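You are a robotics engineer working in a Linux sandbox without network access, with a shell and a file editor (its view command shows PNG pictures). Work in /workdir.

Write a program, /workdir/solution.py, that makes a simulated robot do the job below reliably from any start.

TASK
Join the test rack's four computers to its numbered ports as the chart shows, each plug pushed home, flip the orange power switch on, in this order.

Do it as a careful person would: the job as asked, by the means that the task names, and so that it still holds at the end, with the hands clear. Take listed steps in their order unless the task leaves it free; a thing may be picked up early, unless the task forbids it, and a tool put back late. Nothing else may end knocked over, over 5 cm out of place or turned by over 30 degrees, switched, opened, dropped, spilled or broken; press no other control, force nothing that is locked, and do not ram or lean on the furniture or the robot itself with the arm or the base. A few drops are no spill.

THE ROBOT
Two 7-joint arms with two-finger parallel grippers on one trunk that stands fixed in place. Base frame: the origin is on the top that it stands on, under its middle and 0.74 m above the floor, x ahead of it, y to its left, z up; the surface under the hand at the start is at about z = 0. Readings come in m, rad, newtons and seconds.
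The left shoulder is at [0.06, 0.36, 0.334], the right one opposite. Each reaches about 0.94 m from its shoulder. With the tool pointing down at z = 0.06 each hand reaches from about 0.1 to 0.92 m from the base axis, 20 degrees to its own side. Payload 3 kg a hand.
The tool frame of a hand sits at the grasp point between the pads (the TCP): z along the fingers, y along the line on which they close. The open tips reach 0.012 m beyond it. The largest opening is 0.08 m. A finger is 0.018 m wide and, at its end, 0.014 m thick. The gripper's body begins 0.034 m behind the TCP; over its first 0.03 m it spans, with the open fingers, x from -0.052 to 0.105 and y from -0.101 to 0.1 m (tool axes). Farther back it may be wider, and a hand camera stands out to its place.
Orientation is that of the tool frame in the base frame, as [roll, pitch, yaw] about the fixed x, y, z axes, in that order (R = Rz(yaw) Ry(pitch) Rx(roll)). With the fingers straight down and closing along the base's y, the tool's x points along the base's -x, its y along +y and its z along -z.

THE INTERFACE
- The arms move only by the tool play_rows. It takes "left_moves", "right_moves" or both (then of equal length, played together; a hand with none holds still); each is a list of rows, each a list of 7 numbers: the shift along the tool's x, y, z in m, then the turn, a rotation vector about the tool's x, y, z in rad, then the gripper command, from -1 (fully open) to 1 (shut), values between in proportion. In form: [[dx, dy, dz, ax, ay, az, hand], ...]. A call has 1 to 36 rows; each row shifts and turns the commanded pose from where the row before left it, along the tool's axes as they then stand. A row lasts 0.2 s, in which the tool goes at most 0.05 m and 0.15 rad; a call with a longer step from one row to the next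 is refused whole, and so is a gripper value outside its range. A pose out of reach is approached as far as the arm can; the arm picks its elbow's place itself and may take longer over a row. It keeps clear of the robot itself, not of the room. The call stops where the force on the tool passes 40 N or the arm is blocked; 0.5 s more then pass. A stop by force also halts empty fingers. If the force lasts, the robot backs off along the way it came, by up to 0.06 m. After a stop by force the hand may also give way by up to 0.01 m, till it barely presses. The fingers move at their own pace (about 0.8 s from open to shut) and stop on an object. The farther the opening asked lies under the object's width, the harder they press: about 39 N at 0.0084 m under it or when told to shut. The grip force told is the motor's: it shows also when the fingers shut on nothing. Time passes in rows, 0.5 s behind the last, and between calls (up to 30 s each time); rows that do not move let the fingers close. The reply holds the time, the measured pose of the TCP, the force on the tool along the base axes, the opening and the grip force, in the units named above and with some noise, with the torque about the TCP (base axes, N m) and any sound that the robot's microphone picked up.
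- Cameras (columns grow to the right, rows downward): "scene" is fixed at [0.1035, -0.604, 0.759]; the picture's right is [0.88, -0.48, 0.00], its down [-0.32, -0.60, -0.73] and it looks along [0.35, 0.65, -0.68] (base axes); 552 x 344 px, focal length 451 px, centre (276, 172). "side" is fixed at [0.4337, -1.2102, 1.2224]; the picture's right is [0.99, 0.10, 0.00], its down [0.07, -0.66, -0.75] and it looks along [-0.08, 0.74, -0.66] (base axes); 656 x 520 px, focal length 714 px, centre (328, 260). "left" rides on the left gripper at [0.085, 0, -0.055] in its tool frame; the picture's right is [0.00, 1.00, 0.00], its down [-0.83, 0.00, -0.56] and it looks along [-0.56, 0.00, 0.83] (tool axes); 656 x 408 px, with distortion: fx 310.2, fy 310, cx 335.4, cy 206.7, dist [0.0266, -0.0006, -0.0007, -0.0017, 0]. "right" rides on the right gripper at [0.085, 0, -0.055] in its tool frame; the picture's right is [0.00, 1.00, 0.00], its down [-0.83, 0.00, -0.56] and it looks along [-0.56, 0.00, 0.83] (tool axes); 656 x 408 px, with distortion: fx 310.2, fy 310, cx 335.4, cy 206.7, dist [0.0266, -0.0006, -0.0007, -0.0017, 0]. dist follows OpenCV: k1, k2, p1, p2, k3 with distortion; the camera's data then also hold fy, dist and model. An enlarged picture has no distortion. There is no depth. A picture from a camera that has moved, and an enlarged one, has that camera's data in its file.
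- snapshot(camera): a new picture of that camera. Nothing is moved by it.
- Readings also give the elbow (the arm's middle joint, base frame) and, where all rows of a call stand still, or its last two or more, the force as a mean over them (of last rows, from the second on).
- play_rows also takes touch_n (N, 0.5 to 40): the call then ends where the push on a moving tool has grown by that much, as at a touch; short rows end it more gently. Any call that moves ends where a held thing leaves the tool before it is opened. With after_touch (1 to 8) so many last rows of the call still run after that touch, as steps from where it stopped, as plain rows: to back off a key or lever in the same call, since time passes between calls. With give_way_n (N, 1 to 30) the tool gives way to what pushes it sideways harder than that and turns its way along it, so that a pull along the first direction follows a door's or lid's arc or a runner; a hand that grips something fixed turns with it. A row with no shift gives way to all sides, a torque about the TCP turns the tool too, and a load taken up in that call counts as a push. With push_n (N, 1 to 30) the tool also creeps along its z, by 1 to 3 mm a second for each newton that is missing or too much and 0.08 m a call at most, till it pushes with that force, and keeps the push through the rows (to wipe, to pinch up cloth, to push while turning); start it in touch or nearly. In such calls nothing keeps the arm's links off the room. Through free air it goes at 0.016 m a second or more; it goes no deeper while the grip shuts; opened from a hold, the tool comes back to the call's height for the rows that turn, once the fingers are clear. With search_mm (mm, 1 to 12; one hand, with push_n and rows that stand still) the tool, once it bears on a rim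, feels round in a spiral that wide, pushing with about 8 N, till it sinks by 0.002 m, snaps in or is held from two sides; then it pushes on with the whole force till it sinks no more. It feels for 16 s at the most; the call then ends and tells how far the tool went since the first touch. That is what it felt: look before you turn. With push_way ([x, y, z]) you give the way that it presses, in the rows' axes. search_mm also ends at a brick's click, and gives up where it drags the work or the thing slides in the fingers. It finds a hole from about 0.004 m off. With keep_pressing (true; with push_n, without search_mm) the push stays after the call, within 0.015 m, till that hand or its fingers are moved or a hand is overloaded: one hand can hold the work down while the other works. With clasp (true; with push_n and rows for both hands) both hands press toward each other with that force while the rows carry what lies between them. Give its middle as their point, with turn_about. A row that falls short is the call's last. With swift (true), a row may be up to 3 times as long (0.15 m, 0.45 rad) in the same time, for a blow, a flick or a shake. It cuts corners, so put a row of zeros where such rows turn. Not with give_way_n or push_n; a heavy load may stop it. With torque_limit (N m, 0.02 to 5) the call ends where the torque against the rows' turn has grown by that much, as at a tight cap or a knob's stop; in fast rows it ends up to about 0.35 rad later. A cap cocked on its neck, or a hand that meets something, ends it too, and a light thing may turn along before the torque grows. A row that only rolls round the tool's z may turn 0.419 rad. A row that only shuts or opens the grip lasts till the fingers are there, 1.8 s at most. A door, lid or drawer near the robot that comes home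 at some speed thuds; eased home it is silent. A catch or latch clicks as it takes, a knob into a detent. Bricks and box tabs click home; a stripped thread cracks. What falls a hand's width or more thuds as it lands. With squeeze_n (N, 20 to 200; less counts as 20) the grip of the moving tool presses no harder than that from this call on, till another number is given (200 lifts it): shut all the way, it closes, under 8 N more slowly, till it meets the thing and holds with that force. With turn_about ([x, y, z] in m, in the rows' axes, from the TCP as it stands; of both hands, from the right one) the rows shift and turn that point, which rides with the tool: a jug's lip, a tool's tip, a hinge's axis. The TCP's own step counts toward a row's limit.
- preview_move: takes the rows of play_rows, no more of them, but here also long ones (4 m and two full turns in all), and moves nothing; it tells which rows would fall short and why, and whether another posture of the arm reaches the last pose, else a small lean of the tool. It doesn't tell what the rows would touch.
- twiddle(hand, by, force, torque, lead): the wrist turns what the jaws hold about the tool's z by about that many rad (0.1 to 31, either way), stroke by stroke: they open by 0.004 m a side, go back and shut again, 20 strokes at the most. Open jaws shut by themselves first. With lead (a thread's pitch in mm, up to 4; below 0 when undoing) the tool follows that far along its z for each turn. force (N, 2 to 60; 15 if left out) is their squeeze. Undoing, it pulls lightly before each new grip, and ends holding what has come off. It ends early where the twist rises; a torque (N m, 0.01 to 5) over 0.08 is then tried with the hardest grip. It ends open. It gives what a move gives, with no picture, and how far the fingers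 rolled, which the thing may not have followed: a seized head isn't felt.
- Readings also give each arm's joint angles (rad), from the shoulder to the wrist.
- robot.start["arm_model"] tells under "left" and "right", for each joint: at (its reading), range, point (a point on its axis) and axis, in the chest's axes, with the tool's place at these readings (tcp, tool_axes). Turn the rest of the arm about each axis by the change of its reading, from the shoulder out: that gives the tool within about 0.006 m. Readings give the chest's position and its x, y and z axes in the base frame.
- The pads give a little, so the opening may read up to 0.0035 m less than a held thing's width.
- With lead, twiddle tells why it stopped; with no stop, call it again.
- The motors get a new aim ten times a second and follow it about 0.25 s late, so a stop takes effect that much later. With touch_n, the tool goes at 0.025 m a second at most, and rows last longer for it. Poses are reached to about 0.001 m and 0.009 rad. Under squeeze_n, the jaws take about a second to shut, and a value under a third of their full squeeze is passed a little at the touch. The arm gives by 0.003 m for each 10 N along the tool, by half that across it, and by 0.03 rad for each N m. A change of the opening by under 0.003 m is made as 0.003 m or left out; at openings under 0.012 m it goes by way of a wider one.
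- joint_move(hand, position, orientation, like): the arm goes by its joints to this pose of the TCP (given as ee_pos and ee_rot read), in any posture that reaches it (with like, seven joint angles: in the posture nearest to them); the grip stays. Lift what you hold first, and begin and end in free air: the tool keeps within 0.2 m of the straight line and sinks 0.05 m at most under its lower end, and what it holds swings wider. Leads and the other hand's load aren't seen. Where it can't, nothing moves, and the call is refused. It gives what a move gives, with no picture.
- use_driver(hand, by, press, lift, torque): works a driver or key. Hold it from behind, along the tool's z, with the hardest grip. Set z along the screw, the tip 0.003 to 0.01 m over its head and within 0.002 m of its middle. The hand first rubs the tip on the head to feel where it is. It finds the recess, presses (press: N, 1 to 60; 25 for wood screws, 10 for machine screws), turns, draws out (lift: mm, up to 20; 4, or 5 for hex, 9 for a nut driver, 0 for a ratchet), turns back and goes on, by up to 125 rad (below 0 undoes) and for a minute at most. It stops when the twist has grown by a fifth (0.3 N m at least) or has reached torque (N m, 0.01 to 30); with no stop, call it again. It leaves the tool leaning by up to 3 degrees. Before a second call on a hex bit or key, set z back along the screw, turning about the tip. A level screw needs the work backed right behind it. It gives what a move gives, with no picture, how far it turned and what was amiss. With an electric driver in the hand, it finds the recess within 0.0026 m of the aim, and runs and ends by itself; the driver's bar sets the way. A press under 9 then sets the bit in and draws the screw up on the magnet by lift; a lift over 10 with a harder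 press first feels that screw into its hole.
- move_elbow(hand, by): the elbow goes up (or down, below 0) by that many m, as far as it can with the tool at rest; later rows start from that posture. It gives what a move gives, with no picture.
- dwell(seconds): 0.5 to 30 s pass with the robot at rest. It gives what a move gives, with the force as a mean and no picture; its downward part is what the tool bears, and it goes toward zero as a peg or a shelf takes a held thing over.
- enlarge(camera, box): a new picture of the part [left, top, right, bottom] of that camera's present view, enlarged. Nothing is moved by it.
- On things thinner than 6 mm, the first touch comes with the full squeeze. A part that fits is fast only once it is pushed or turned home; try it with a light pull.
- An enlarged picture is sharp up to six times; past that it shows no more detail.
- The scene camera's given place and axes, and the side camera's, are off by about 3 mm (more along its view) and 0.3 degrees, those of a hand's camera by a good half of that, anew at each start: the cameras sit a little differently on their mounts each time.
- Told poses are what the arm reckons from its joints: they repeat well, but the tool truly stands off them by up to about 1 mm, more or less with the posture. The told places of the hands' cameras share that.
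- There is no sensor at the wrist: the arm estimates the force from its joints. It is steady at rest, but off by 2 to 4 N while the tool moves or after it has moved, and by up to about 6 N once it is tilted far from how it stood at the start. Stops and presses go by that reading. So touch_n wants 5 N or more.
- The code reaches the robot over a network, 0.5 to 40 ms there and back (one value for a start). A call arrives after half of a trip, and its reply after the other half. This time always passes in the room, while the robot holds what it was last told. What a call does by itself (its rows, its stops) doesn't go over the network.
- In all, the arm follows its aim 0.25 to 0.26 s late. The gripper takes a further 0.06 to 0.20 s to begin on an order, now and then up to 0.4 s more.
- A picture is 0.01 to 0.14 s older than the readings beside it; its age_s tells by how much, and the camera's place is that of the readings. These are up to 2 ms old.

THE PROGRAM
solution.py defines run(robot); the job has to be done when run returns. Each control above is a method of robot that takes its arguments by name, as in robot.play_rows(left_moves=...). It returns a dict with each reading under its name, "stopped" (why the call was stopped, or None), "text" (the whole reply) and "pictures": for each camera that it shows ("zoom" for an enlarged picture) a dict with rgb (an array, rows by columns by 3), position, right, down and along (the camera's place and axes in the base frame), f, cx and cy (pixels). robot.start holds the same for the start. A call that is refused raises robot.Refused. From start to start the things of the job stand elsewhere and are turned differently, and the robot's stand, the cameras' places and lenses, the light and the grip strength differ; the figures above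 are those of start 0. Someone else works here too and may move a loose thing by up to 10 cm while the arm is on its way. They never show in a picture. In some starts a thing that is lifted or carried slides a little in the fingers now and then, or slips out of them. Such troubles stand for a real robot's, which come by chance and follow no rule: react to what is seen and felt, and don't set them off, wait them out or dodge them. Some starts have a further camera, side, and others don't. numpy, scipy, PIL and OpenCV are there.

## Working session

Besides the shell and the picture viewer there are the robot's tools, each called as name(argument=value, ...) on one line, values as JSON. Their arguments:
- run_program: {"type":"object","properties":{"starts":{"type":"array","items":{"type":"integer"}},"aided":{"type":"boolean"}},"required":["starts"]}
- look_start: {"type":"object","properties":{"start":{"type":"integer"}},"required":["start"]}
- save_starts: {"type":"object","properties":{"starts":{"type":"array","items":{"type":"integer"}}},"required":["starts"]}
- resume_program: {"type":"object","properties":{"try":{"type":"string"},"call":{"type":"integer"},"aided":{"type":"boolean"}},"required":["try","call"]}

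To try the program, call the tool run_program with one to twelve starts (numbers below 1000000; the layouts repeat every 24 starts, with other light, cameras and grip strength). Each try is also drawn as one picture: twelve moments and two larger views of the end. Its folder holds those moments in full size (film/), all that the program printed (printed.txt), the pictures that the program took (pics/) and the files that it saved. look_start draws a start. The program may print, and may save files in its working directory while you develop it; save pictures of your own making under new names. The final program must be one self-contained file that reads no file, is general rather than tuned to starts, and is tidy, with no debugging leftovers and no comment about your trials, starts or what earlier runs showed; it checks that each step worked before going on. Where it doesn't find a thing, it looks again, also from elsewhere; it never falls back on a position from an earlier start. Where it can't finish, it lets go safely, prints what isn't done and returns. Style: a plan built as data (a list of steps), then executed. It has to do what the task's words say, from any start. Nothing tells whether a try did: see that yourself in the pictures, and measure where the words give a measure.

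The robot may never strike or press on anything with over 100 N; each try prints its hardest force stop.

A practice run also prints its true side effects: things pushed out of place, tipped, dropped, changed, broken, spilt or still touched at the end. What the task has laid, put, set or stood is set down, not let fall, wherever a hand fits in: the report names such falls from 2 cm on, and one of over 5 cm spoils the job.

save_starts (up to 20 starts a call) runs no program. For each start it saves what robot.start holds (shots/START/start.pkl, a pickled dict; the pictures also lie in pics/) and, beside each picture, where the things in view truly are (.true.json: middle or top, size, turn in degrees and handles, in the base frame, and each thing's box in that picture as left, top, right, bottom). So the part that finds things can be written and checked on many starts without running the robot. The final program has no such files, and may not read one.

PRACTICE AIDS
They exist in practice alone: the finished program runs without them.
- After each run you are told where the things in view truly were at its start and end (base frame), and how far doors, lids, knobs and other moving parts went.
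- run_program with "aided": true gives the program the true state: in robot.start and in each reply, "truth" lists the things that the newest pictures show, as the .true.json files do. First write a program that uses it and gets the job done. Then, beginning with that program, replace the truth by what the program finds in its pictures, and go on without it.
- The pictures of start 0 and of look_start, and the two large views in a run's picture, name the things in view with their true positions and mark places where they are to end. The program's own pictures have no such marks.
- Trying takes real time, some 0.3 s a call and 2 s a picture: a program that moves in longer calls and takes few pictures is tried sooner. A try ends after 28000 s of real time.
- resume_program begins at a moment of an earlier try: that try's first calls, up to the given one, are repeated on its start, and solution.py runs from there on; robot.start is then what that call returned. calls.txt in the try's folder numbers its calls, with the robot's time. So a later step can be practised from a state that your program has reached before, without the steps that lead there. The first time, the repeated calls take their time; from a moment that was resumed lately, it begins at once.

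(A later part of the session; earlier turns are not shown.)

```bash
cd /workdir && cat dev/build.sh dev/ed.py && cat src/a_head.py src/b_arm.py
```

```text
#!/bin/bash
cd /workdir; cat src/[a-z]_*.py "$@" > solution.py; python -c "import ast;ast.parse(open('/workdir/solution.py').read())"; wc -l solution.py
def sub(p,a,b,new):
    s=open(p).read(); i=s.index(a); j=s.index(b,i) if b else len(s)
    open(p,'w').write(s[:i]+new+s[j:])
def rep(p,a,b):
    s=open(p).read(); assert s.count(a)==1,(p,s.count(a),a); open(p,'w').write(s.replace(a,b))
H,B,C,D,E,F,G=['/workdir/src/%s.py'%n for n in 'a_head b_arm c_view d_rack e_plug f_room g_job'.split()]
"""Patch a test rack's computers to its ports as the chart shows, then switch it on."""
import re
from dataclasses import dataclass, field, replace
from functools import lru_cache
from itertools import combinations, product

import cv2
import numpy as np
from scipy.optimize import least_squares, linear_sum_assignment, minimize
from scipy.spatial.transform import Rotation

UP = np.array([0.0, 0.0, 1.0])
NOWHERE = np.full((1, 3), 10.0)

# The rack: jacks along its face (left is positive), their height and their frame.
JACK_SIDEWAYS = np.array([215, 146, 80, 48, 16, -16, -48, -80, -146, -215]) * 1e-3
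COMPUTER_JACKS = (0, 1, 8, 9)
PORT_JACKS = (2, 3, 4, 5, 6, 7)
JACK_HEIGHT = 0.048
FRAME_OUTER = (0.0095, 0.0075)
FRAME_INNER = (0.0063, 0.0043)
LABEL_HEIGHT = 0.069
RACK_TOP = 0.084
SWITCH_TOP = 0.095
SWITCH_MIDWAY = 0.03

# The leads: their colours, how far apart their ends may be, how far a plugged-in one stands out,
# and the arc on which a plug swings when it is pushed sideways.
LEAD_HUES = {"red": 0, "yellow": 48, "green": 128, "blue": 222}
LEAD_SPAN = 0.33
LOOP_REACH = 0.235
SWING_RADIUS = 0.17

# A plug, measured from its middle: nose ahead, boot, taper and cable behind.
NOSE_TIP = 0.0235
BOOT_FRONT = 0.0105
BOOT_REAR = -0.0105
TAPER_END = -0.0175
PLUG_TAIL = -0.0235
PLUG_WIDTH = 0.014
PLUG_HEIGHT = 0.012
CABLE_RADIUS = 0.0025
CONTACTS = np.array([0.0197, 0, 0.004])
CONTACT_PITCH = 0.00102
CONTACT_LENGTH = 0.0043

# The hand, in tool axes.
FINGER_HALF_WIDTH = 0.009
FINGER_THICKNESS = 0.0145
FINGER_TIP = 0.012
HAND_BODY = np.array([[x, y, -0.035] for x in (-0.018, 0, 0.018) for y in np.linspace(-0.101, 0.101, 15)]
                     + [[x, y, -0.065] for x in (-0.029, 0.029) for y in (-0.102, 0.102)]
                     + [[-0.052, y, z] for y in (-0.032, 0.032) for z in (-0.047, -0.06)]
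                     + [[x, y, z] for x, z in ((0.075, -0.047), (0.105, -0.062)) for y in (-0.016, 0.016)])

# Ways of working.
CARRY_HEIGHT = 0.074
STAND_OFF = 0.062
SEATED_DEPTH = 0.0125
APPARENT_DEPTH = 0.014
SURE_GAP = 0.0013
HOME_GAP = 0.0043
LOOKOUTS = ((-0.1, 0), (-0.13, -0.1), (-0.13, 0.1), (-0.18, 0), (-0.06, 0))
WORK_DEPTHS = (-0.255, -0.115)
PLUG_GAP = 0.004
FLAT_WIDTHS = (0.012, 0.0142)
HARDEST_WAY = 12
ATTEMPTS = 6


class Trouble(Exception):
    """A step did not go as planned; the caller may try another way."""


SETBACKS = (Trouble, ArithmeticError, LookupError, ValueError, cv2.error)


def turn(vector):
    return cv2.Rodrigues(np.asarray(vector, float))[0]


def turn_between(first, second):
    """Rotation vector, in base axes, that takes one orientation to another."""
    return Rotation.from_matrix(second @ first.T).as_rotvec()


def tool_axes(heading, tilt=0.0, roll=0.0):
    """Fingers down, camera behind; tilt leans the fingers ahead, roll lifts the left side."""
    return turn([0, 0, heading]) @ turn([roll, 0, 0]) @ turn([0, -tilt, 0]) @ np.diag([-1.0, 1, -1])


@lru_cache
def finger_points(opening):
    """Points round both fingers, at their tips and further up, in tool axes."""
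    return np.array([[x, side * (opening / 2 + share * out), z]
                     for x in (-FINGER_HALF_WIDTH, FINGER_HALF_WIDTH) for side in (1, -1) for share in (0, 0.5, 1)
                     for out, z in ((FINGER_THICKNESS, FINGER_TIP), (FINGER_THICKNESS, 0), (0.026, -0.03))])


def level(angle):
    return np.array([np.cos(angle), np.sin(angle), 0.0])


def raised(place):
    return np.r_[place[:2], CARRY_HEIGHT]


def level_gap(points, place):
    """Least distance, seen from above, of these points from a place."""
    return np.linalg.norm(np.asarray(points)[:, :2] - place[:2], axis=1).min()


def wrapped(angle):
    return (angle + np.pi) % (2 * np.pi) - np.pi


def peak_offset(before, peak, after):
    """Place of a sampled maximum between its neighbours."""
    bend = before - 2 * peak + after
    return 0.5 * (before - after) / bend if bend < 0 else 0.0


class Linkage:
    """Kinematics of one arm, and the choice of a roomy posture for a pose."""

    def __init__(self, start, side):
        model = start["arm_model"][side]
        chest, origin = np.array(start["chest axes"]).T, np.array(start["chest position"])
        self.rest = np.array(model["at"])
        self.axes = np.array(model["axis"]) @ chest.T
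        self.axes /= np.linalg.norm(self.axes, axis=1)[:, None]
        self.points = np.array(model["point"]) @ chest.T + origin
        self.tcp = chest @ model["tcp"] + origin
        self.tool = Rotation.from_matrix(chest @ np.array(model["tool_axes"]).T).as_matrix()
        self.low, self.high = np.array(model["range"]).T
        self.sign = 1 if side == "left" else -1
        self.shoulder = self.points[0]
        self.known, self.refused = {}, []

    def forward(self, joints):
        """Place and axes of the tool, the Jacobian, and a point on each joint."""
        axes, points = np.empty((7, 3)), np.empty((7, 3))
        spin, shift = np.eye(3), np.zeros(3)
        for i in range(7):
            axes[i], points[i] = spin @ self.axes[i], spin @ self.points[i] + shift
            spin = spin @ turn(self.axes[i] * (joints[i] - self.rest[i]))
            shift = points[i] - spin @ self.points[i]
        place = spin @ self.tcp + shift
        jacobian = np.vstack([np.cross(axes, place - points).T, 0.3 * axes.T])
        return place, spin @ self.tool, jacobian, points

    def solve(self, joints, place, axes=None, fixed=None):
        """Nearby joints that reach a place, and an orientation if one is given; or None."""
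        for _ in range(20):
            now, now_axes, jacobian, _ = self.forward(joints)
            error = np.r_[place - now, np.zeros(3) if axes is None else 0.3 * turn_between(now_axes, axes)]
            if axes is None:
                jacobian[3:] *= 0.003
            if np.linalg.norm(error) < 3e-4:
                return joints
            if fixed is not None:
                jacobian[:, fixed] = 0
            step = jacobian.T @ np.linalg.solve(jacobian @ jacobian.T + 1e-5 * np.eye(6), error)
            joints = np.clip(joints + step * min(1, 0.5 / abs(step).max()), self.low, self.high)
        return None

    def awkwardness(self, joints):
        """Grows near joint ends, singular, stretched and refused postures, the mast, the bases and the sides."""
        place, axes, jacobian, points = self.forward(joints)
        margin = np.minimum(joints - self.low, self.high - joints)
        share = np.linspace(0, 1, 6)[:, None]
        links = np.vstack([points[3] + share * (points[4] - points[3]), points[2], points[6]])
        hand = place + HAND_BODY @ axes.T
        mast, own, other = np.zeros(2), self.shoulder[:2], self.shoulder[:2] * [1, -1]
        crowding = np.maximum(0, [max(0.16 - level_gap(links, mast), 0.08 - level_gap(hand, mast)),
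                                  10 * (0.044 - level_gap(hand, mast)),
                                  4 * (0.128 - min(level_gap(hand, own), level_gap(hand, other))),
                                  0.2 - level_gap(links[4:6], own), 3 * (0.225 - level_gap(links[4:6], other)),
                                  (self.sign * links[:, 1]).max() - abs(own[1]) - 0.03, 0.25 * (1.25 - joints[3])])
        return (np.sum(0.05 / (margin + 0.01)) + 0.3 * joints[4] ** 2 + 0.3 * joints[2] ** 2
                + 0.004 / np.linalg.svd(jacobian, compute_uv=False)[-1] + 1000 * crowding @ crowding
                + sum(4 * np.exp(-4 * np.sum((joints - other)[:6] ** 2)) for other in self.refused))

    def avoid(self, joints):
        self.known, self.refused = {}, [*self.refused, joints]

    def postures(self, place, axes):
        """(cost, joints) of the postures that reach a pose."""
        reach, heading = np.arctan2(*(place - self.shoulder)[1::-1]), np.arctan2(-axes[1, 0], -axes[0, 0])
        found = []
        for wrist in np.linspace(-1.2, 1.2, 9):
            last = wrapped(self.sign * (heading - reach) - wrist + 0.8) - 0.8
            seed = np.clip([-self.sign * reach, 0.3, 0, 2.5, wrist, 0.3, last], self.low, self.high)
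            found.append(self.solve(seed, place, axes, fixed=4))
        return [(self.awkwardness(joints), joints) for joints in found if joints is not None]

    def approaches(self, place, axes, back=0.0):
        """(cost, joints) of the postures over a pose, and so far back, from which the tool can go down to it."""
        key = tuple(np.r_[place, axes.ravel()].round(4))
            ways = [(cost, joints, self.solve(joints, place, axes, fixed=4))
                    for cost, joints in self.postures(raised(place - back), axes)]
            self.known[key] = [(max(cost, self.awkwardness(low)), over) for cost, over, low in ways if low is not None]

    def chain(self, first, last, limit):
        """Cost and postures of the easiest way between two poses that turns the hand the short way round."""
        ways = [(cost + later + 0.1 * np.sum((end - start) ** 2), (start, end))
                for cost, start in self.approaches(*first) if cost < limit for later, end in self.approaches(*last)
                if abs((end - start) @ [1, 0, 1, 0, -1, 0, -1]) < 3.4]
        return min(ways, key=lambda way: way[0], default=(np.inf, None))


class Arm:
    """Moves and pictures of one hand; keeps track of the pose that it was last told."""

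    def __init__(self, robot, readings, side):
        self.robot, self.readings, self.side = robot, readings, side
        self.linkage = Linkage(robot.start, side)
        self.grip, self.camera = -1.0, None
        self.latched = self.heard_pop = False
        self.aim_at_present_pose()

    @property
    def place(self):
        return np.array(self.readings[self.side + "_ee_pos"])

    @property
    def axes(self):
        return Rotation.from_euler("xyz", self.readings[self.side + "_ee_rot"]).as_matrix()

    @property
    def joints(self):
        return np.array(self.readings[self.side + "_joint angles"])

    @property
    def force(self):
        return np.array(self.readings[self.side + "_contact_force"])

    @property
    def opening(self):
        return self.readings[self.side + "_width"]

    def aim_at_present_pose(self):
        self.aim, self.aim_axes = self.place, self.axes

    def call(self, control, **arguments):
        try:
            reply = getattr(self.robot, control)(**arguments)
        except self.robot.Refused as refusal:
            raise Trouble(f"{control} was refused: {refusal}") from None
        self.readings.update(reply)
        for sound in re.findall(r"\b(snap|pop)\b", reply["text"]):
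            self.latched = sound == "snap"
            self.heard_pop |= sound == "pop"
        return reply

    def play(self, rows, **options):
        reply = self.call("play_rows", **{self.side + "_moves": rows}, **options)
        pressed = "push_n" in options
        short = "out of reach" in reply["text"] and not pressed and np.linalg.norm(self.aim - self.place) > 0.003
        if reply["stopped"] or short or pressed:
            self.aim_at_present_pose()
        if short:
            self.linkage.avoid(self.joints)
            raise Trouble("a move fell short")
        return reply

    def line(self, place, axes=None, step=0.02, **options):
        """Straight move of the tool; returns the reply."""
        axes = self.aim_axes if axes is None else axes
        shift, spin = place - self.aim, self.aim_axes.T @ turn_between(self.aim_axes, axes)
        count = int(np.ceil(max(np.linalg.norm(shift) / step, np.linalg.norm(spin) / 0.08, 1)))
        count = min(count, 36)
        rows = [[*((self.aim_axes @ turn(spin * i / count)).T @ shift / count).tolist(),
                 *(spin / count).tolist(), self.grip] for i in range(count)]
        self.aim, self.aim_axes = np.array(place), axes
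        return self.play(rows, **options)

    def lower(self, place, axes=None):
        """Go down gently, but no further than to a touch; tells whether the tool got there."""
        self.line(place, axes, step=0.004, touch_n=7)
        return self.place[2] < place[2] + 0.003

    def rest(self, rows=1, **options):
        return self.play([[0.0] * 6 + [self.grip]] * rows, **options)

    def set_opening(self, width):
        grip = float(1 - width / 0.04)
        if grip != self.grip:
            self.grip = grip
            self.rest()

    def travel(self, place, axes, room, slack=0.12, like=None):
        """Move by the joints into a roomy posture, the hand clear of the room and near the straight way."""
        near, weight = (self.joints, 0.05) if like is None else (like, 1.0)
        options = sorted(self.linkage.postures(place, axes),
                         key=lambda item: item[0] + weight * np.sum((item[1] - near) ** 2))
        for _, joints in options[:6]:
            stations = self.stations(self.joints, joints, room, slack)
            if stations is None:
                continue
            goals = [self.linkage.forward(station)[:2] for station in stations[:-1]] + [(place, axes)]
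            try:
                stopped = any(self.joint_move(station, *goal)["stopped"] for station, goal in zip(stations, goals))
            except Trouble:
                continue
            if stopped:
                self.aim_at_present_pose()
                raise Trouble("the arm was stopped on its way")
            return
        raise Trouble("the arm finds no way to that pose")

    def joint_move(self, joints, place, axes):
        try:
            reply = self.call("joint_move", hand=self.side, position=place.tolist(), like=joints.tolist(),
                              orientation=Rotation.from_matrix(axes).as_euler("xyz").tolist())
        except Trouble:
            self.linkage.avoid(joints)
            raise
        self.aim, self.aim_axes = np.array(place), axes
        return reply

    def stations(self, first, last, room, slack, depth=0):
        """Postures between which plain joint moves are safe; None if none are found."""
        shares = np.linspace(0, 1, 9 + 2 * int(4 * abs(last - first).max()))[:, None]
        way = first + shares * (last - first)
        poses = [self.linkage.forward(joints)[:2] for joints in way]
        places = np.array([place for place, _ in poses])
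        clear, low = np.transpose([(room.clearance(*pose, self.opening), pose[0][2]) for pose in poses])
        crowded = np.array([self.linkage.awkwardness(joints) for joints in way])
        straight = places[0] + shares * (places[-1] - places[0])
        if (clear.min() > min(0.012, clear[0] - 0.002, clear[-1] - 0.002)
                and low.min() > min(low[0], low[-1]) - slack / 4
                and crowded.max() < max(crowded[0], crowded[-1]) + 1.5
                and np.linalg.norm(places - straight, axis=1).max() < slack):
            return [last]
        if depth == 4:
            return None
        half = len(way) // 2
        place = straight[half] + UP * min(slack / 4, 0.1 * abs(last - first).max())
        axes = turn(turn_between(poses[0][1], poses[-1][1]) / 2) @ poses[0][1]
        middles = [self.linkage.solve(way[half], place, wanted) for wanted in (axes, None)]
        for middle in sorted((joints for joints in middles if joints is not None), key=self.linkage.awkwardness):
            before = self.stations(first, middle, room, slack, depth + 1)
            after = before and self.stations(middle, last, room, slack, depth + 1)
            if after:
                return before + after
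        return None

    def snapshot(self):
        return self.call("snapshot", camera=self.side)["pictures"][self.side]

    def calibrate(self):
        self.camera = Camera(self.snapshot(), self.place, self.axes, self.opening)

    def view(self, picture=None):
        return self.camera.view(self.place, self.axes, picture)

    def look(self):
        return self.view(self.snapshot())

    def look_closer(self, point, width):
        """Enlarged picture, so many pixels wide, round a point of the room."""
        whole = self.view()
        size = np.array(whole.rgb.shape[1::-1])
        half = size * width / size[0] / 2
        middle = np.clip(whole.pixels(point), half, size - half)
        box = [int(edge) for edge in (*(middle - half), *(middle + half))]
        return self.view(self.call("enlarge", camera=self.side, box=box)["pictures"]["zoom"])
```

```bash
cd /workdir && sed -n 292,326p src/g_job.py; cat src/e_plug.py
```

```text
        return own[-1] if (own[0].beside(own[-1]) > 0) == (jack == min(self.wiring[colour])) else own[0]

    def way_to(self, jack, plug, plugs, limit):
        return self.best_way(plug, plugs, limit=limit, goal=lambda grasp: (
            (*self.hand_at(jack, grasp, -0.015, 0.058), (STAND_OFF - 0.015) * self.rack.inward)
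            if grasp.serves_to_plug_in else None))

    def choose_plug(self, colour, jack):
        """The plug for a jack, all loose plugs and the way to bring it there; moves what hinders that."""
        closes = colour in self.seated.values() and not self.failures
        loop = self.rack.loop_area(self.wiring[colour]) if closes else NOWHERE
        for count in range(8):
            plugs = self.loose_plugs([colour])
            plug = self.end_for(colour, jack, plugs)
            stubborn = self.failures > 1 and count == 0
            if stubborn:
                self.check_height(plug)
            way = self.way_to(jack, plug, plugs, HARDEST_WAY + 2 * count)
            if not way and self.failures and count == 0 and self.tow(plug, plugs):
                continue
            burdens = {other: near_rack(other, self.room) or 0.4 * (other is not plug and other.touches(loop))
                       for other in plugs if count + self.failures < 3}
            cramped = not way or least_penalty(plug, plugs, self.room, True) > 2 + count
            if stubborn or not way:
                burdens[plug] = 0.5 + near_rack(plug, self.room)
            elif cramped:
                burdens[plug] = 0.04 * min(10, least_penalty(plug, [], self.room, True))
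            if (cramped or any(burdens.values())) and self.tidy(plugs, burdens, plug if cramped else None, loop):
                continue
            way = way or self.way_to(jack, plug, plugs, np.inf)
            if not way:
                break
            return plug, plugs, way
        raise Trouble(f"the hand cannot take a {colour} plug")

def plug_points():
    """Points (ahead, left, up) on a plug's coloured part, and ones just off it."""
    ring = np.array([[1, 0], [0.9, 0.9], [0, 1], [-0.9, 0.9], [-1, 0], [-0.9, -0.9], [0, -1], [0.9, -0.9]])
    sections = [(9.3, 6.4, 5.5), (7, 6.5, 5.5), (3, 6.5, 5.5), (-2, 6.5, 5.5), (-7, 6.5, 5.5), (-10.5, 6.4, 5.4),
                (-14, 4.5, 4), (-17, 2.9, 2.9), (-20, 2.5, 2.5), (-23, 2, 2)]
    on = [[ahead, *(point * (wide, high))] for ahead, wide, high in sections for point in ring
          if ahead < 0 or point[1] >= 0]
    off = [[ahead, left, 4] for ahead in (14.5, 16.5, 19, 22) for left in (-5, -1, 1, 5)]
    off += [[ahead, side * left, 0] for ahead, left in ((5, 14), (-5, 14), (-19, 9), (-23, 8)) for side in (1, -1)]
    return np.array(on) * 1e-3, np.array(off) * 1e-3


ON_PLUG, OFF_PLUG = plug_points()


@dataclass(eq=False)
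class Plug:
    """A loose plug, how well it fits the picture, and points of the table on which other leads lie."""
    colour: str
    place: np.ndarray
    heading: float
    score: float = 0.0
    cables: np.ndarray = field(default_factory=NOWHERE.copy)

    @property
    def over_table(self):
        return self.place[2] - PLUG_HEIGHT / 2

    @property
    def hangs(self):
        return self.over_table > 0.008

    def points(self, ahead, left=0.0):
        ahead, left = np.broadcast_arrays(ahead, left)
        return self.place + np.stack([ahead, left, 0 * ahead], -1) @ turn([0, 0, self.heading]).T

    def outline(self, cable=0.01):
        ahead = np.arange(NOSE_TIP, PLUG_TAIL - cable, -0.004)
        half = np.interp(ahead, [PLUG_TAIL, TAPER_END, BOOT_REAR], [0.003, 0.004, PLUG_WIDTH / 2])
        return np.vstack([self.points(ahead, half), self.points(ahead, -half)])

    def finger_room(self, ahead=-0.003, opening=0.025, skew=0.0):
        """Points of the table under fingers that stand open round the plug."""
        along, out = np.reshape(np.meshgrid(np.linspace(-1, 1, 5) * FINGER_HALF_WIDTH,
                                            opening / 2 + np.linspace(0, FINGER_THICKNESS, 4)), (2, -1))
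        hand = replace(self, place=self.points(ahead), heading=self.heading + skew)
        return np.vstack([hand.points(along, out), hand.points(along, -out)])

    def shifted(self, shift):
        return replace(self, place=self.place + shift)

    def swung(self, sideways):
        heading = self.heading + sideways / SWING_RADIUS
        return replace(self, place=self.points(-SWING_RADIUS) + SWING_RADIUS * level(heading), heading=heading)

    def pushed(self, shift):
        """The plug after a push; one from the side swings it at the end of its cable."""
        sideways = shift @ level(self.heading + np.pi / 2)
        if abs(sideways) < 0.6 * np.linalg.norm(shift):
            return self.shifted(shift)
        return self.swung(shift @ shift / sideways)

    def touches(self, points, cable=0.0):
        """Whether the plug, or so much of its cable, is at any of these points."""
        return self.distance(points, cable).min() < PLUG_GAP

    @property
    def covered(self):
        """Whether another lead lies across the plug."""
        ahead, left, _ = ((self.cables - self.place) @ turn([0, 0, self.heading])).T
        flank = left[(BOOT_REAR < ahead) & (ahead < NOSE_TIP + 0.003) & (abs(abs(left) - 0.009) < 0.003)]
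        return np.any(flank > 0) and np.any(flank < 0)

    def beside(self, other):
        """How far the other plug lies to the left, across the mean of both headings."""
        return (other.place - self.place) @ level(self.heading + wrapped(other.heading - self.heading) / 2 + np.pi / 2)

    def overlaps(self, other):
        return np.mean(self.distance(other.points(np.linspace(TAPER_END, BOOT_FRONT, 10))) < 0.002) > 0.25

    def distance(self, points, cable=0.0):
        ahead, left, _ = ((points - self.place) @ turn([0, 0, self.heading])).T
        half = np.interp(ahead, [TAPER_END, BOOT_REAR], [0.004, PLUG_WIDTH / 2])
        return np.maximum(np.maximum(ahead - NOSE_TIP, PLUG_TAIL - cable - ahead), abs(left) - half)


class Sight:
    """What a picture tells about the leads."""

    def __init__(self, view):
        self.view, self.colours = view, colour_maps(view.rgb)
        self.any_lead = np.maximum.reduce(list(self.colours.values()))

    def cover(self, points):
        return self.view.sample(self.any_lead, points)

    def likeness(self, colour, places, axes):
        """How well a plug of that colour fits the picture at each pose; other leads may cross it."""
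        own = self.colours[colour]
        on, off = [self.view.pixels(places[:, None] + points @ np.swapaxes(axes, -1, -2))
                   for points in (ON_PLUG, OFF_PLUG)]
        return (0.4 * sample(own, on) + 0.6 * sample(self.any_lead, on)).mean(1) - 0.6 * sample(own, off).mean(1)

    def fit(self, plug):
        """The best fitting level pose near a plug's."""
        grid = np.stack(np.meshgrid(*[np.linspace(-1, 1, 5)] * 3), -1).reshape(-1, 3)
        for reach in (0.003, 0.0015, 0.0007):
            places, headings = plug.place + reach * grid * [1, 1, 0], plug.heading + 50 * reach * grid[:, 2]
            scores = self.likeness(plug.colour, places, Rotation.from_rotvec(np.outer(headings, UP)).as_matrix())
            best = scores.argmax()
            plug = Plug(plug.colour, places[best], wrapped(headings[best]), scores[best])
        return plug

    def guesses(self, colour, places):
        """Distinct poses at these places that a plug of that colour may have."""
        headings, found = np.linspace(-np.pi, np.pi, 36, endpoint=False), []
        scores = np.array([self.likeness(colour, places, turn(heading * UP)[None]) for heading in headings])
        while len(found) < 10 and scores.max() > 0.5:
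            row, column = np.unravel_index(scores.argmax(), scores.shape)
            found.append(self.fit(Plug(colour, places[column], headings[row])))
            scores[np.outer(abs(wrapped(headings - headings[row])) < 0.8,
                            np.linalg.norm(places - places[column], axis=1) < 0.009)] = 0
        return found

    def plugs(self, rack, seated, expected=()):
        """The loose plugs before the rack; seated maps jacks to colours. Expected poses win a close call."""
        table = rack.point(np.arange(-0.38, 0, 0.001)[:, None], np.arange(-0.3, 0.3, 0.001), PLUG_HEIGHT / 2)
        thickness = cv2.distanceTransform((self.cover(table) > 0.4).astype(np.uint8), cv2.DIST_L2, 5)
        table, thick, found = table[::3, ::3], thickness[::3, ::3] > 3.5, []
        for colour, own in self.colours.items():
            places = table[thick & (self.view.sample(own, table) > 0.3)]
            jacks = [jack for jack in seated if seated[jack] == colour]
            for jack in jacks:
                boot = rack.jack(jack) - 0.018 * rack.inward
                places = places[np.linalg.norm(self.view.on_plane(boot - self.view.place, table[0, 0], UP) - places,
                                               axis=1) > 0.022]
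            guesses = self.guesses(colour, places) if len(places) else []
            refound = [self.fit(plug) for plug in expected if plug.colour == colour]
            guesses += [replace(plug, score=plug.score + 0.08) for plug in refound if plug.score > 0.7]
            groups = [group for count in range(3 - len(jacks)) for group in combinations(guesses, count)
                      if not any(first.overlaps(second) for first, second in combinations(group, 2))]
            found += max(groups, key=lambda group: sum(plug.score - 0.62 for plug in group))
        leads = table[self.cover(table) > 0.5]
        for plug in found:
            itself = (plug.distance(leads, 0.03) < 0.005) & (self.view.sample(self.colours[plug.colour], leads) > 0.3)
            plug.cables = leads[~itself]
        return found

    def lies_on_top(self, first, second):
        """Whether the lead runs unbroken from one of its plugs to the other, so that none lies across it."""
        lead = np.pad(self.colours[first.colour] > 0.3, 1, constant_values=True)
        parts = cv2.connectedComponents(lead.astype(np.uint8))[1][1:-1, 1:-1]
        (left, top), (right, bottom) = self.view.pixels([first.place, second.place]).round().astype(int)
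        return parts[top, left] == parts[bottom, right] > 0

    def along_cable(self, plug):
        """Places and headings of a plug's cable on the table, as far as it can be followed."""
        place, heading = np.r_[plug.points(PLUG_TAIL)[:2], CABLE_RADIUS], plug.heading
        for _ in range(14):
            headings = heading + np.linspace(-0.7, 0.7, 29)
            ways = place - np.linspace(0.004, 0.02, 9)[:, None, None] * [level(angle) for angle in headings]
            scores = self.view.sample(self.colours[plug.colour], ways).mean(0)
            if scores.max() < 0.4:
                return
            heading = np.average(headings, weights=scores > 0.9 * scores.max())
            place = place - 0.01 * level(heading)
            hold = Plug(plug.colour, place, heading)
            yield replace(hold, cables=plug.cables[hold.distance(plug.cables, 0.03) > 0])

    def standing_out(self, colour, rack, jack):
        """How far the plug in a jack is from being home; None if there is none."""
        shifts = np.arange(-0.0025, 0.0175, 0.0005)
        places = rack.point(APPARENT_DEPTH - NOSE_TIP - shifts, JACK_SIDEWAYS[jack], JACK_HEIGHT)
        scores = cv2.GaussianBlur(self.likeness(colour, places, rack.axes[None]), (0, 0), 1)
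        return shifts[scores.argmax()] if scores.max() > 0.6 else None


def fit_in_space(plug, sights):
    """The pose, on the table or over it, that fits all pictures best; the plug was seen in the first one."""
    sight_line = sights[0].view.place - plug.place
    shifts = 0.003 * np.reshape(np.mgrid[-8:9, -8:9, :20], (3, -1)).T
    places = plug.place + shifts * [1, 1, 0] + shifts[:, 2:] * sight_line / sight_line[2]
    own = sum(sight.view.sample(cv2.GaussianBlur(sight.colours[plug.colour], (0, 0), 3), places) for sight in sights)
    places = places[np.argsort(-own)[:150]]
    turns = list(product(np.linspace(-np.pi, np.pi, 48, endpoint=False), np.linspace(-0.8, 0.8, 7)))
    scores = np.mean([[sight.likeness(plug.colour, places, axes[None]) for sight in sights]
                      for axes in Rotation.from_euler("ZY", turns).as_matrix()], 1)
    row, column = np.unravel_index(scores.argmax(), scores.shape)
    return replace(plug, place=places[column], heading=turns[row][0], score=scores.max())


def shows_gold(view, middle, axes):
    """Whether the picture has the warm colour of contacts on a plug's nose."""
    nose = view.flatten(view.rgb, middle + axes @ CONTACTS, axes[:, 1], axes[:, 0], (88, 24), 2.5e-4)
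    red, _, blue = cv2.split(cv2.GaussianBlur(nose.astype(np.float32), (0, 0), 2))
    warmth = (red - blue) / (red + blue + 10)
    warmth -= np.percentile(warmth, 30)
    return np.mean((0.04 < warmth) & (warmth < 0.35)) > 0.07


def spot_contacts(view, near):
    """Middle of a held plug's eight gold contacts and their length in pixels; or None."""
    red, _, blue = cv2.split(cv2.GaussianBlur(view.rgb.astype(np.float32), (0, 0), 0.8))
    pitch = CONTACT_PITCH * view.focal[0] / ((near - view.place) @ view.axes[2])
    stripes = np.gradient(red - blue, axis=1)
    half = np.array([9, 16]) * pitch
    (left, top), (right, bottom) = np.maximum(0, view.pixels(near) + [-half, half]).astype(int)
    window = np.clip(stripes[top:bottom, left:right], -12, 12)
    columns, rows = np.meshgrid(*[np.arange(-int(reach * pitch), int(reach * pitch) + 1) for reach in (5, 2.2)])
    if np.any(np.less(window.shape, np.add(columns.shape, 3))):
        return None
    length = abs(np.diff(view.pixels([near, near + CONTACT_LENGTH * level(0)])[:, 1]))

    def match(spacing, slope):
        across, down = columns / spacing, rows - slope * columns
        pattern = np.sin(2 * np.pi * across) * (abs(across) < 4) * np.clip(length / 2 - abs(down) + 0.5, 0, 1)
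        return best_match(cv2.matchTemplate(window, pattern.astype(np.float32), cv2.TM_CCOEFF_NORMED))

    shape = max(product(pitch * np.linspace(0.88, 1.12, 9), (-0.12, 0, 0.12)), key=lambda values: match(*values)[0])
    simplex = shape + np.diag([0.02 * pitch, 0.05, 0])[:, :2]
    spacing, slope = minimize(lambda values: -match(*values)[0], shape, method="Nelder-Mead",
                              options=dict(initial_simplex=simplex, xatol=0.005, fatol=1e-4)).x
    score, where = match(spacing, slope)
    if score < 0.6 or where is None:
        return None
    middle = where + [left + columns.max(), top + rows.max()]
    across, down = np.meshgrid(np.arange(-4, 4, 0.125) * spacing, np.arange(-4.5 * pitch, 4.5 * pitch, 0.1))
    patch = sample(stripes, middle + np.stack([across, down + slope * across], -1))
    strength = abs(patch @ np.exp(2j * np.pi * across[0] / spacing))
    striped = down[strength > strength.max() / 2, 0]
    middle[1] += striped.mean()
    first, last = [view.ray(middle + side * spacing * np.array([1, slope])) for side in (-0.5, 0.5)]
    return view.place + CONTACT_PITCH / np.linalg.norm(last - first) * view.ray(middle), 0.1 * len(striped)


def held_plug(view, colour, middle, axes):
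    """Middle and axes (ahead, left, up) of a held plug, near the given ones; None if its contacts do not show."""
    sight, seen = Sight(view), spot_contacts(view, middle + axes @ CONTACTS)
    if seen is None:
        return None
    contacts, length = seen
    poses = np.array([axes @ turn([0, pitch, 0]) for pitch in np.linspace(-0.6, 0.6, 121)])
    lengths = np.ptp([view.pixels(contacts + end * CONTACT_LENGTH * poses[:, :, 0])[:, 1] for end in (-0.5, 0.5)], 0)
    axes = poses[np.argmax(sight.likeness(colour, contacts - poses @ CONTACTS, poses) - 0.05 * abs(lengths - length))]
    expected = middle + axes @ CONTACTS
    if abs(contacts[2] - expected[2]) < 0.002:
        contacts = view.on_plane(contacts - view.place, (contacts + expected) / 2, UP)
    return contacts - axes @ CONTACTS, axes
```

```bash
cd /workdir && cat src/f_room.py src/f_tidy.py; cat dev/log.py dev/fault.py dev/sum.py dev/ends.py
```

```text
class Room:
    """Boxes that the hand has to keep off, as (low corner, high corner) in the rack's axes."""

    def __init__(self, rack, seated=(), known=True):
        self.rack = rack
        boxes = [([-0.003, -0.26, -1], [0.2, 0.26, 0.025]), ([0, -0.25, -1], [0.2, 0.25, RACK_TOP]),
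                 ([0.012, -0.11, -1], [0.2, 0.11, SWITCH_TOP]), ([0.14, -1, -1], [1, 1, 0.38]),
                 ([-1, -1, -1], [1, -0.33, 0.055]), ([-1, 0.33, -1], [1, 1, 0.055])]
        for jack in seated:
            sideways = JACK_SIDEWAYS[jack]
            boxes += [([-0.036, sideways - 0.007, -1], [0, sideways + 0.007, JACK_HEIGHT + 0.006]),
                      ([-0.06, sideways - 0.007, -1], [0, sideways + 0.007, JACK_HEIGHT - 0.01])]
        if not known:
            boxes.append(([-1, -1, -1], [1, 1, 0.12]))
        self.low, self.high = np.swapaxes(boxes, 0, 1)

    def clearance(self, place, axes, opening):
        """Least distance from the hand to the boxes, and from its body to what lies on the table."""
        points = self.rack.local(place + np.vstack([HAND_BODY, finger_points(opening)]) @ axes.T)
        boxes = np.maximum(self.low - points[:, None], points[:, None] - self.high).max(2).min()
        return min(boxes, points[:len(HAND_BODY), 2].min() - PLUG_HEIGHT)


@dataclass
class Grasp:
    """How the hand takes a plug: its turn against the plug's heading, its lean, and the fingers' place."""
    skew: float
    tilt: float
    roll: float
    ahead: float
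    opening: float
    camera_ahead: bool

    @property
    def serves_to_plug_in(self):
        """The nose stands free of the fingers, and the camera sees its contacts."""
        return self.ahead < 0.005 and (self.camera_ahead or self.tilt - 30 * self.ahead < 0.36)

    def axes(self, heading, roll=0.0):
        return tool_axes(heading, self.tilt, roll) @ turn(np.pi * self.camera_ahead * UP)

    def pose(self, plug):
        axes = self.axes(plug.heading + self.skew, self.roll)
        tips = (finger_points(self.opening) @ axes.T)[:, 2].min()
        height = plug.over_table + max(0.0165, 0.002 - tips)
        return plug.points(self.ahead) * [1, 1, 0] + height * UP - 0.008 * axes[:, 2] * [1, 1, 0], axes

    def margins(self, plug, others, room):
        """How far the fingers stay from other plugs, and the hand from the room."""
        fingers = plug.finger_room(self.ahead, self.opening, self.skew)
        return (min((other.distance(fingers).min() for other in others if other is not plug), default=1.0),
                room.clearance(*self.pose(plug), self.opening))

    def snags(self, plug):
        """How many points of other leads lie where the fingers come down and close."""
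        ahead, left, _ = abs((plug.cables - plug.points(self.ahead)) @ turn([0, 0, plug.heading + self.skew])).T
        return np.sum((ahead < FINGER_HALF_WIDTH + 0.001) & (left < self.opening / 2 + 0.008))

    def penalty(self, plug, others, room):
        """Grows for a leaning or turned hand and for fingers near other leads; infinite if it cannot be."""
        gap, clear = self.margins(plug, others, room)
        if gap < 0.002 or clear < 0.003:
            return np.inf
        return (16 * self.skew ** 2 + 4 * (self.tilt - 0.1) ** 2 + 4 * abs(self.roll) + 0.7 * self.camera_ahead
                + 100 * abs(self.ahead + 0.003) + 100 * max(0, 0.025 - self.opening)
                + 300 * max(0, PLUG_GAP - gap) + 200 * max(0, 0.006 - clear) + min(4, 0.3 * self.snags(plug)))


GRASPS = [Grasp(skew, tilt, roll, ahead, opening + 0.02 * abs(skew), camera_ahead)
          for skew in (0, 0.2, -0.2, 0.4, -0.4) for tilt in (0.05, 0.25, 0.45) for roll in (0, 0.12, -0.12)
          for ahead in (-0.003, -0.007, 0.0, 0.009, 0.02) for opening in (0.025, 0.021)
          for camera_ahead in (False, True) if ahead < 0.005 or (abs(skew) < 0.3 and tilt < 0.3)]


def possible_grasps(plug, plugs, room):
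    """(penalty, grasp) of all grasps for which there is room, the best first."""
    near = [other for other in plugs if other is not plug and np.linalg.norm(other.place - plug.place) < 0.07]
    plug = replace(plug, cables=plug.cables[plug.distance(plug.cables) < 0.04])
    rated = [(grasp.penalty(plug, near, room), grasp) for grasp in GRASPS]
    return sorted((item for item in rated if item[0] < np.inf), key=lambda item: item[0])


def least_penalty(plug, plugs, room, to_plug_in=False):
    return min((penalty for penalty, grasp in possible_grasps(plug, plugs, room)
                if grasp.serves_to_plug_in or not to_plug_in), default=np.inf)


def near_rack(plug, room):
    """Whether the hand is too wide to take the plug where it lies, even with nothing else about."""
    return least_penalty(replace(plug, cables=NOWHERE), [], room) > 0.45


def open_spot(plug, plugs, rack):
    """A place before the middle of the rack, far from other plugs, at which to turn a plug over."""
    def merit(spot):
        gaps = [other.distance(spot, 0.05) for other in plugs if other is not plug]
        return min([0.05, *gaps]) - 0.1 * np.linalg.norm(spot - plug.place)

    spots = [rack.point(depth, sideways, 0) for depth in (-0.125, -0.15) for sideways in np.linspace(-0.1, 0.06, 9)]
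    return max((spot for spot in spots if -0.03 < spot[1] < 0.11), key=merit)


def rolled_pose(spot, heading, grasp, roll, gap):
    """Pose of a hand over a spot, rolled so, with its body that far from the table."""
    axes = grasp.axes(heading, roll)
    return np.r_[spot[:2], gap - (HAND_BODY @ axes.T)[:, 2].min()], axes


@dataclass
class Stroke:
    """The shut fingers are set down behind a plug, or on it where they do not fit, and drawn back."""
    first: tuple
    last: tuple
    on_top: bool
    swept: np.ndarray


@dataclass
class Move:
    """What may be done with a loose plug, at a cost: it stays, is carried, or is pushed by a stroke."""
    cost: float
    plug: Plug
    result: Plug
    stroke: Stroke = None

    @property
    def stays(self):
        return self.result is self.plug


def within_reach(plug, rack):
    depth, sideways, _ = rack.local(plug.place)
    return WORK_DEPTHS[0] < depth < WORK_DEPTHS[1] and abs(sideways) < 0.22 and np.hypot(*plug.place[:2]) > 0.16


def carries(plug, rack, penalty):
    """Short carries. Swings leave the rest of a lead where it is; a pull along the cable drags it."""
    for sideways, ahead in product(0.008 * np.arange(-15, 16), 0.012 * np.arange(-3, 8)):
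        swung = plug.swung(sideways)
        result = swung.shifted(ahead * level(swung.heading) - plug.over_table * UP)
        if within_reach(result, rack) and np.hypot(sideways, ahead) > 0.01:
            yield Move(0.04 + 0.02 * penalty + abs(sideways) + 2.5 * abs(ahead), plug, result)


def edge_pose(point, height, heading, tilt):
    """Pose of the shut hand whose fingers' lowest edge lies over that point."""
    axes = tool_axes(heading, tilt)
    return np.r_[point[:2], height] - axes @ [FINGER_HALF_WIDTH, 0, FINGER_TIP], axes


def under_tips(edge, heading, plugs, travel=0.0):
    """The plugs that the shut fingers meet, as they stand with their edge there and are drawn back."""
    ahead, left = np.meshgrid(np.arange(2 * FINGER_HALF_WIDTH, -travel - 0.001, -0.003),
                              np.linspace(-1, 1, 7) * FINGER_THICKNESS)
    tips = edge + ahead[..., None] * level(heading) + left[..., None] * level(heading + np.pi / 2)
    return [plug for plug in plugs if plug.distance(tips).min() < 0.002]


def footholds(plug, heading, others, room):
    """(cost, edge, gap, height, tilt) of places for the shut fingers behind a plug, or else behind its cable."""
    frame = turn([0, 0, heading])
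    for back, lane in ((0.002, 0), *product([0.002], (0.009, -0.009, 0.016, -0.016)), (0.04, 0), (0.06, 0)):
        middle, height = plug.points(-back) + lane * frame[:, 1], 0.007 if back < 0.03 else 0.001
        outline = (plug.outline(back + 0.01) - middle) @ frame
        behind = outline[abs(outline[:, 1]) < FINGER_THICKNESS + 0.002, 0].max()
        for lack, tilt in product((0, 0.0015, 0.003, 0.005, 0.008, 0.011, 0.014), (0.1, 0.3, 0.5)):
            gap = 0.004 + 0.005 * tilt - lack
            edge = middle + (behind + gap) * frame[:, 0]
            if ((lack < 0.004 or tilt > 0.2) and room.clearance(*edge_pose(edge, height, heading, tilt), 0) > 0.002
                    and not under_tips(edge, heading, others)):
                cost = abs(lane) + 3 * back + 15 * lack + 0.05 * len(under_tips(edge, heading, others, 0.04))
                yield cost, edge, gap, height, tilt
                break


def pushes(plug, plugs, room):
    """The strokes that bring a plug to a place within the hand's reach."""
    others = [other for other in plugs if other is not plug and np.linalg.norm(other.place - plug.place) < 0.15]
    for heading in (plug.heading, *(room.rack.heading + 0.2 * np.arange(-15, 16))):
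        back, across = -level(heading), np.outer([-0.01, 0, 0.01], level(heading + np.pi / 2))
        lengths = [length for length in np.arange(0.018, 0.15, 0.007)
                   if within_reach(plug.pushed(length * back), room.rack)][:9]
        holds = list(footholds(plug, heading, others, room)) if lengths else []
        if not holds:
            continue
        cost, edge, gap, height, tilt = min(holds, key=lambda hold: hold[0])
        cost += 0.04 + 0.2 * np.cos(heading - plug.heading) ** 2 + 0.02 * wrapped(heading - room.rack.heading) ** 2
        for length in lengths:
            swept = np.vstack([np.vstack([plug.pushed(part * back).points(np.linspace(0.02, -0.06, 5)),
                                          edge + part * back + across]) for part in np.linspace(0.01, length, 7)])
            last = edge_pose(edge + (length + gap) * back, min(height, 0.005), heading, max(0.1, tilt - 7 * length))
            yield Move(cost + length, plug, plug.pushed(length * back),
                       Stroke(edge_pose(edge, height, heading, tilt), last, gap < 0.004, swept))


def seen_from(plugs, groups):
    """How far each point of each group lies ahead of each plug, and how far to its left."""
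    places, aheads = np.transpose([(complex(*plug.place[:2]), np.exp(1j * plug.heading)) for plug in plugs])
    local = (np.asarray(groups) @ [1, 1j, 0] - places[:, None, None]) / aheads[:, None, None]
    return local.real, local.imag


def relations(firsts, seconds):
    """For each pair of plugs: how much the second crowds the first, how near to the first the cables cross,
    and how far the second lies to the first one's left."""
    ahead, left = seen_from(firsts, [plug.points(np.arange(0.0165, -0.14, -0.01)) for plug in seconds])
    crowding = np.maximum(np.minimum(0.022 - abs(ahead + 0.003), 0.042 - abs(left)),
                          np.minimum(0.04 - abs(ahead), 0.024 - abs(left)))
    crossing = ((abs(left) < np.where(abs(ahead) < 0.015, 0.022, 0.008))
                * np.interp(ahead, [-0.14, -0.03, 0.024, 0.03], [0, 0.15, 0.15, 0]))
    return np.array([1250 * np.clip(crowding[..., :4].max(2), 0, 0.015) ** 2, crossing.max(2), left[..., 2]])


def in_the_way(firsts, seconds):
    """For each pair of moves, whether the first one's plug lies and remains on the way of the second one's stroke."""
    pushing = [n for n, move in enumerate(seconds) if move.stroke]
    met = np.zeros((len(firsts) + 1, len(seconds)), bool)
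    if pushing:
        ahead, left = seen_from([firsts[0].plug, *(move.result for move in firsts)],
                                [seconds[n].stroke.swept for n in pushing])
        half = np.interp(ahead, [-0.09, -0.02, 0.024, 0.032], [0.004, 0.013, 0.013, 0], left=0)
        met[:, pushing] = np.any(abs(left) < half, axis=2)
    return met[0] & met[1:]


def clashes(firsts, seconds, needed=None):
    """For each pair of moves of two plugs, what it costs that they hinder each other or change places."""
    first, second = firsts[0].plug, seconds[0].plug
    results = [move.result for move in firsts], [move.result for move in seconds]
    (_, crossed, order), (crowding, crossing, new_order) = [
        relations(*pair) + (relations(*pair[::-1]).T * [1, 1, -1]).transpose(2, 0, 1)
        for pair in (([first], [second]), results)]
    untouched = np.outer([move.stays for move in firsts], [move.stays for move in seconds])
    alongside = np.cos(first.heading - second.heading) > 0 and np.linalg.norm(first.place - second.place) < 0.1
    return (crowding * (~untouched | (needed in (first, second))) + np.maximum(0, crossing - crossed)
            + (0.6 if first.colour == second.colour else 0.2) * alongside * (order * new_order < 0)
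            + 0.3 * (in_the_way(firsts, seconds) | in_the_way(seconds, firsts).T))


def next_move(options, needed):
    """Choose for each plug the move that fits best with the others; returns the one to make first, or None."""
    chosen, totals = np.zeros((1, 0), int), np.zeros(1)
    for own in options:
        costs = totals[:, None] + [move.cost for move in own]
        for other, column in zip(options, chosen.T):
            used, where = np.unique(column, return_inverse=True)
            costs += clashes([other[n] for n in used], own, needed)[where]
        rows, columns = np.unravel_index(np.argsort(costs, axis=None)[:1500], costs.shape)
        chosen, totals = np.c_[chosen[rows], columns], costs[rows, columns]

    def turn_of(move):
        hindered = sum(clashes([move], own[:1]).item() for own in options if own[0].plug is not move.plug)
        return 3 * hindered + move.plug.place[0]

    return min((own[n] for own, n in zip(options, chosen[0]) if n), key=turn_of, default=None)




# ---- development wrapper ----
import pickle, builtins, traceback
_LOG=open('log.txt','w'); _N=[0]; _print=builtins.print
def log(*a): _print(*a,file=_LOG,flush=True)
def print(*a): log('!!',*a); _print(*a)
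def _truth(arm):
    T=arm.readings.get('truth') or []
    return ' '.join('%s(%.0f,%.0f,%.0f|%s,%s)'%(t['name'][0],*np.array(t['centre'])*1e3,'%.0f'%np.degrees(wrapped(np.radians((t['yaw'] or 0)+90))),t['tilt']) for t in sorted(T,key=lambda t:(t['name'],-t['centre'][0])) if 'plug' in t['name'])
_call=Arm.call
def call(self,control,**kw):
    try: r=_call(self,control,**kw)
    except Trouble as e: log('  REFUSED',self.side[0],e,np.round(kw.get('position',0),3),np.round(kw.get('like',0),2)); raise
    if control not in('snapshot','enlarge','preview_move'):
        ex=[l for l in r['text'].split('\n') if not l.startswith(('left_','right_','time','chest','left joints','right joints','stops so far','stopped'))]
        st=r['stopped'] or ''
        st='TOUCH' if 'as much as was asked' in st else st[:110] and 'STOP '+st[:110]
        log(f"  {r['time']:.0f} {self.side[0]} {control[:5]}",' '.join('%.1f'%v for v in self.place*1e3),'F',' '.join('%.0f'%v for v in self.force),'w%.1f'%(self.opening*1e3),
              np.round(self.joints,1).tolist() if control=='joint_move' else '',st,*[e[:200] for e in ex])
    return r
Arm.call=call
def _keep(fn,tag):
    def f(self,*a,**k):
        view=fn(self,*a,**k); import sys; name=f'v{_N[0]:03d}_{sys._getframe(1).f_code.co_name}'; _N[0]+=1
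        pickle.dump({'rgb':view.rgb,'place':view.place,'axes':view.axes,'focal':view.focal,'centre':view.centre,'distortion':view.distortion,
                 'side':self.side,'tcp':self.place,'tool':self.axes,'opening':self.opening,'truth':self.readings.get('truth'),'args':a,
                 'rack':_JOB and _JOB[0].rack and (_JOB[0].rack.origin,_JOB[0].rack.heading),'seated':_JOB and dict(_JOB[0].seated),'change':self.camera.change},open(name+'.pkl','wb'))
        log('  PIC',name,_truth(self)); return view
    return f
Arm.look=_keep(Arm.look,''); Arm.look_closer=_keep(Arm.look_closer,'')
_JOB=[]
def _fmt(x):
    if isinstance(x,Plug): return '%s(%.0f,%.0f|%.0f|%.2f)'%(x.colour[0],*x.place[:2]*1e3,np.degrees(x.heading),x.score)
    if isinstance(x,Grasp): return 'G(sk%.1f t%.2f r%.2f a%.0f o%.0f%s)'%(x.skew,x.tilt,x.roll,x.ahead*1e3,x.opening*1e3,' REV'*x.camera_ahead)
    if isinstance(x,Arm): return x.side
    if isinstance(x,Stroke): return 'S(%s->%s top%d)'%((x.first[0]*1e3).round(),(x.last[0]*1e3).round(),x.on_top)
    if isinstance(x,Move): return 'M(%.2f %s -> %s %s)'%(x.cost,_fmt(x.plug),_fmt(x.result),'stroke' if x.stroke else 'carry')
    if isinstance(x,Rack): return 'Rack(%.1f,%.1f,%.4f)'%(*x.origin[:2]*1e3,x.heading)
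    if isinstance(x,(list,tuple)): return '['+' '.join(map(_fmt,x))+']'
    if isinstance(x,np.ndarray): return ('rot'+str(Rotation.from_matrix(x).as_rotvec().round(3)) if x.shape==(3,3) else str(x.round(4)) if x.size<=3 else '.')
    if isinstance(x,float): return '%.4f'%x
    if isinstance(x,np.bool_): return str(x)
    return str(x)[:60] if isinstance(x,(str,int,dict,type(None))) else '.'
def _trace(owner,name,args=True,result=True):
    fn=getattr(owner,name) if owner else globals()[name]
    def f(*a,**k):
        if owner is Job and not _JOB: _JOB.append(a[0])
        if args: log('>',name,*[_fmt(x)[:90] for x in a[1:] if not (isinstance(x,list) and x and isinstance(x[0],Plug))])
        r=fn(*a,**k)
        if result: log('<',name,_fmt(r))
        return r
    f.__name__=name
    setattr(owner,name,f) if owner else globals().__setitem__(name,f)
for _n in 'get_ready locate_rack read_wiring make_room draw_back plug_in take insert switch_on check_plugs push_again plug_in_early turn_over'.split():
    if hasattr(Job,_n): _trace(Job,_n,True,False)
for _n in 'loose_plugs spot_switch carry contacts_side tow review_jacks'.split():
    if hasattr(Job,_n): _trace(Job,_n,False,True)
for _n in 'held_plug find_rack fit_rack read_chart shows_gold next_move'.split(): _trace(None,_n,False,True)
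_trace(Sight,'standing_out',False,True); _trace(Sight,'lies_on_top',False,True)
_run=run
def run(robot):
    try: _run(robot)
    except Exception: print(traceback.format_exc())
    if _JOB: log('END',_JOB[0].seated); _print('END',len(_JOB[0].seated),'seated, t=%.0f'%_JOB[0].arm.readings['time'])

# ---- fault injection: let a carried plug fall ----
import sys as _sys
_present=Job.present; _F={'n':0}
def present(self,colour,jack,grasp,posture):
    arm=self.arm
    if 'rng' not in _F:
        _F['rng']=np.random.default_rng(int(abs(arm.robot.start['right_ee_pos'][0]*1e4+arm.robot.start['left_ee_pos'][1]*1e7)))
        _F['when']=set(_F['rng'].choice(9,2,replace=False).tolist())
    _F['n']+=1
    if _F['n']-1 in _F['when']:
        share=_F['rng'].choice([0.0,0.5,1.0])
        place,axes=self.hand_at(jack,grasp,-STAND_OFF,CARRY_HEIGHT)
        if share==1: arm.travel(place,axes,self.room,slack=0.015,like=posture)
        elif share: arm.travel(arm.aim+share*(place-arm.aim),turn(share*turn_between(arm.aim_axes,axes))@arm.aim_axes,self.room,slack=0.015)
        log('!! INJECT drop',colour,share)
        arm.set_opening(0.03); arm.set_opening(0)
    return _present(self,colour,jack,grasp,posture)
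Job.present=present
"""one-line-per-action summary of run logs"""
import sys,re
for f in sys.argv[1:]:
    out=[]; push=0
    for l in open(f+'/log.txt'):
        l=l.rstrip()
        if l.startswith('> draw_back'): out.append('[%s]'%('^' if 'top1' in l else 's'))
        elif l.startswith('> take'):
            m=re.search(r'take (\w)\S+ (\w+) .*G\(sk(\S+) t(\S+) r(\S+) a(\S+) o\d+( REV)?',l)
            out.append(m[1]+'L'*(m[2]=='left')+'r'*bool(m[7])+(':sk'+m[3])*(float(m[3])!=0)+(':t'+m[4])*(float(m[4])>.1)+':roll'*(float(m[5])!=0)+(':a'+m[6])*(m[6]!='-3'))
        elif l.startswith('> turn_over'): out.append('TURN@'+pic)
        elif l.startswith('< contacts_side'): out.append('side'+l.split()[-1])
        elif l.startswith('> make_room'): out.append('|')
        elif l.startswith('< carry True'): out[-1]='('+out[-1]+')'
        elif l.startswith('PIC',2): pic=l.split()[1][:4]
        elif l.startswith('< held_plug'):
            m=re.search(r'rot\[\s*(\S+)\s+(\S+)',l); out[-1]+='@none' if not m else ('@%.2f'%-float(m[2]))*(abs(float(m[2]))>.035)
        elif l.startswith('> insert'): push=0
        elif l.startswith('!!'): out.append('\n   !!%s %s\n  '%(pic,l[3:100]))
        elif l.startswith('END'): out.append('END%d'%l.count(':'))
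        elif 'REFUSED' in l: out.append('REFUSED')
        elif re.match(r'  \d+ [rl] ',l):
            if 'since the first touch' in l: push+=1
            if 'heard' in l: out.append('<%s%s>'%(l.split('heard:')[1].strip()[:20].replace('snap','ok'),push if push>1 else ''))
            if 'STOP' in l and 'first touch' not in l and 'sank' not in l: out.append('\n   STOP@%s %s\n  '%(pic,l[:150]))
    print(f.split('/')[-1],' '.join(out))
import sys,glob,cv2,numpy as np
ims=[]
for d in sys.argv[1:]:
    f=sorted(glob.glob(d+'/film/*'))
    f=[x for x in f if x.endswith(('png','jpg'))]
    im=cv2.imread(f[-1]); im=cv2.resize(im,(480,int(480*im.shape[0]/im.shape[1]))); cv2.putText(im,d.split('/')[-1],(5,18),0,0.6,(0,255,255),2); ims.append(im)
h=max(i.shape[0] for i in ims); ims=[cv2.copyMakeBorder(i,0,h-i.shape[0],0,0,0) for i in ims]
while len(ims)%4: ims.append(ims[0]*0)
cv2.imwrite('/workdir/tmp/ends.png',np.vstack([np.hstack(ims[i:i+4]) for i in range(0,len(ims),4)]))
```

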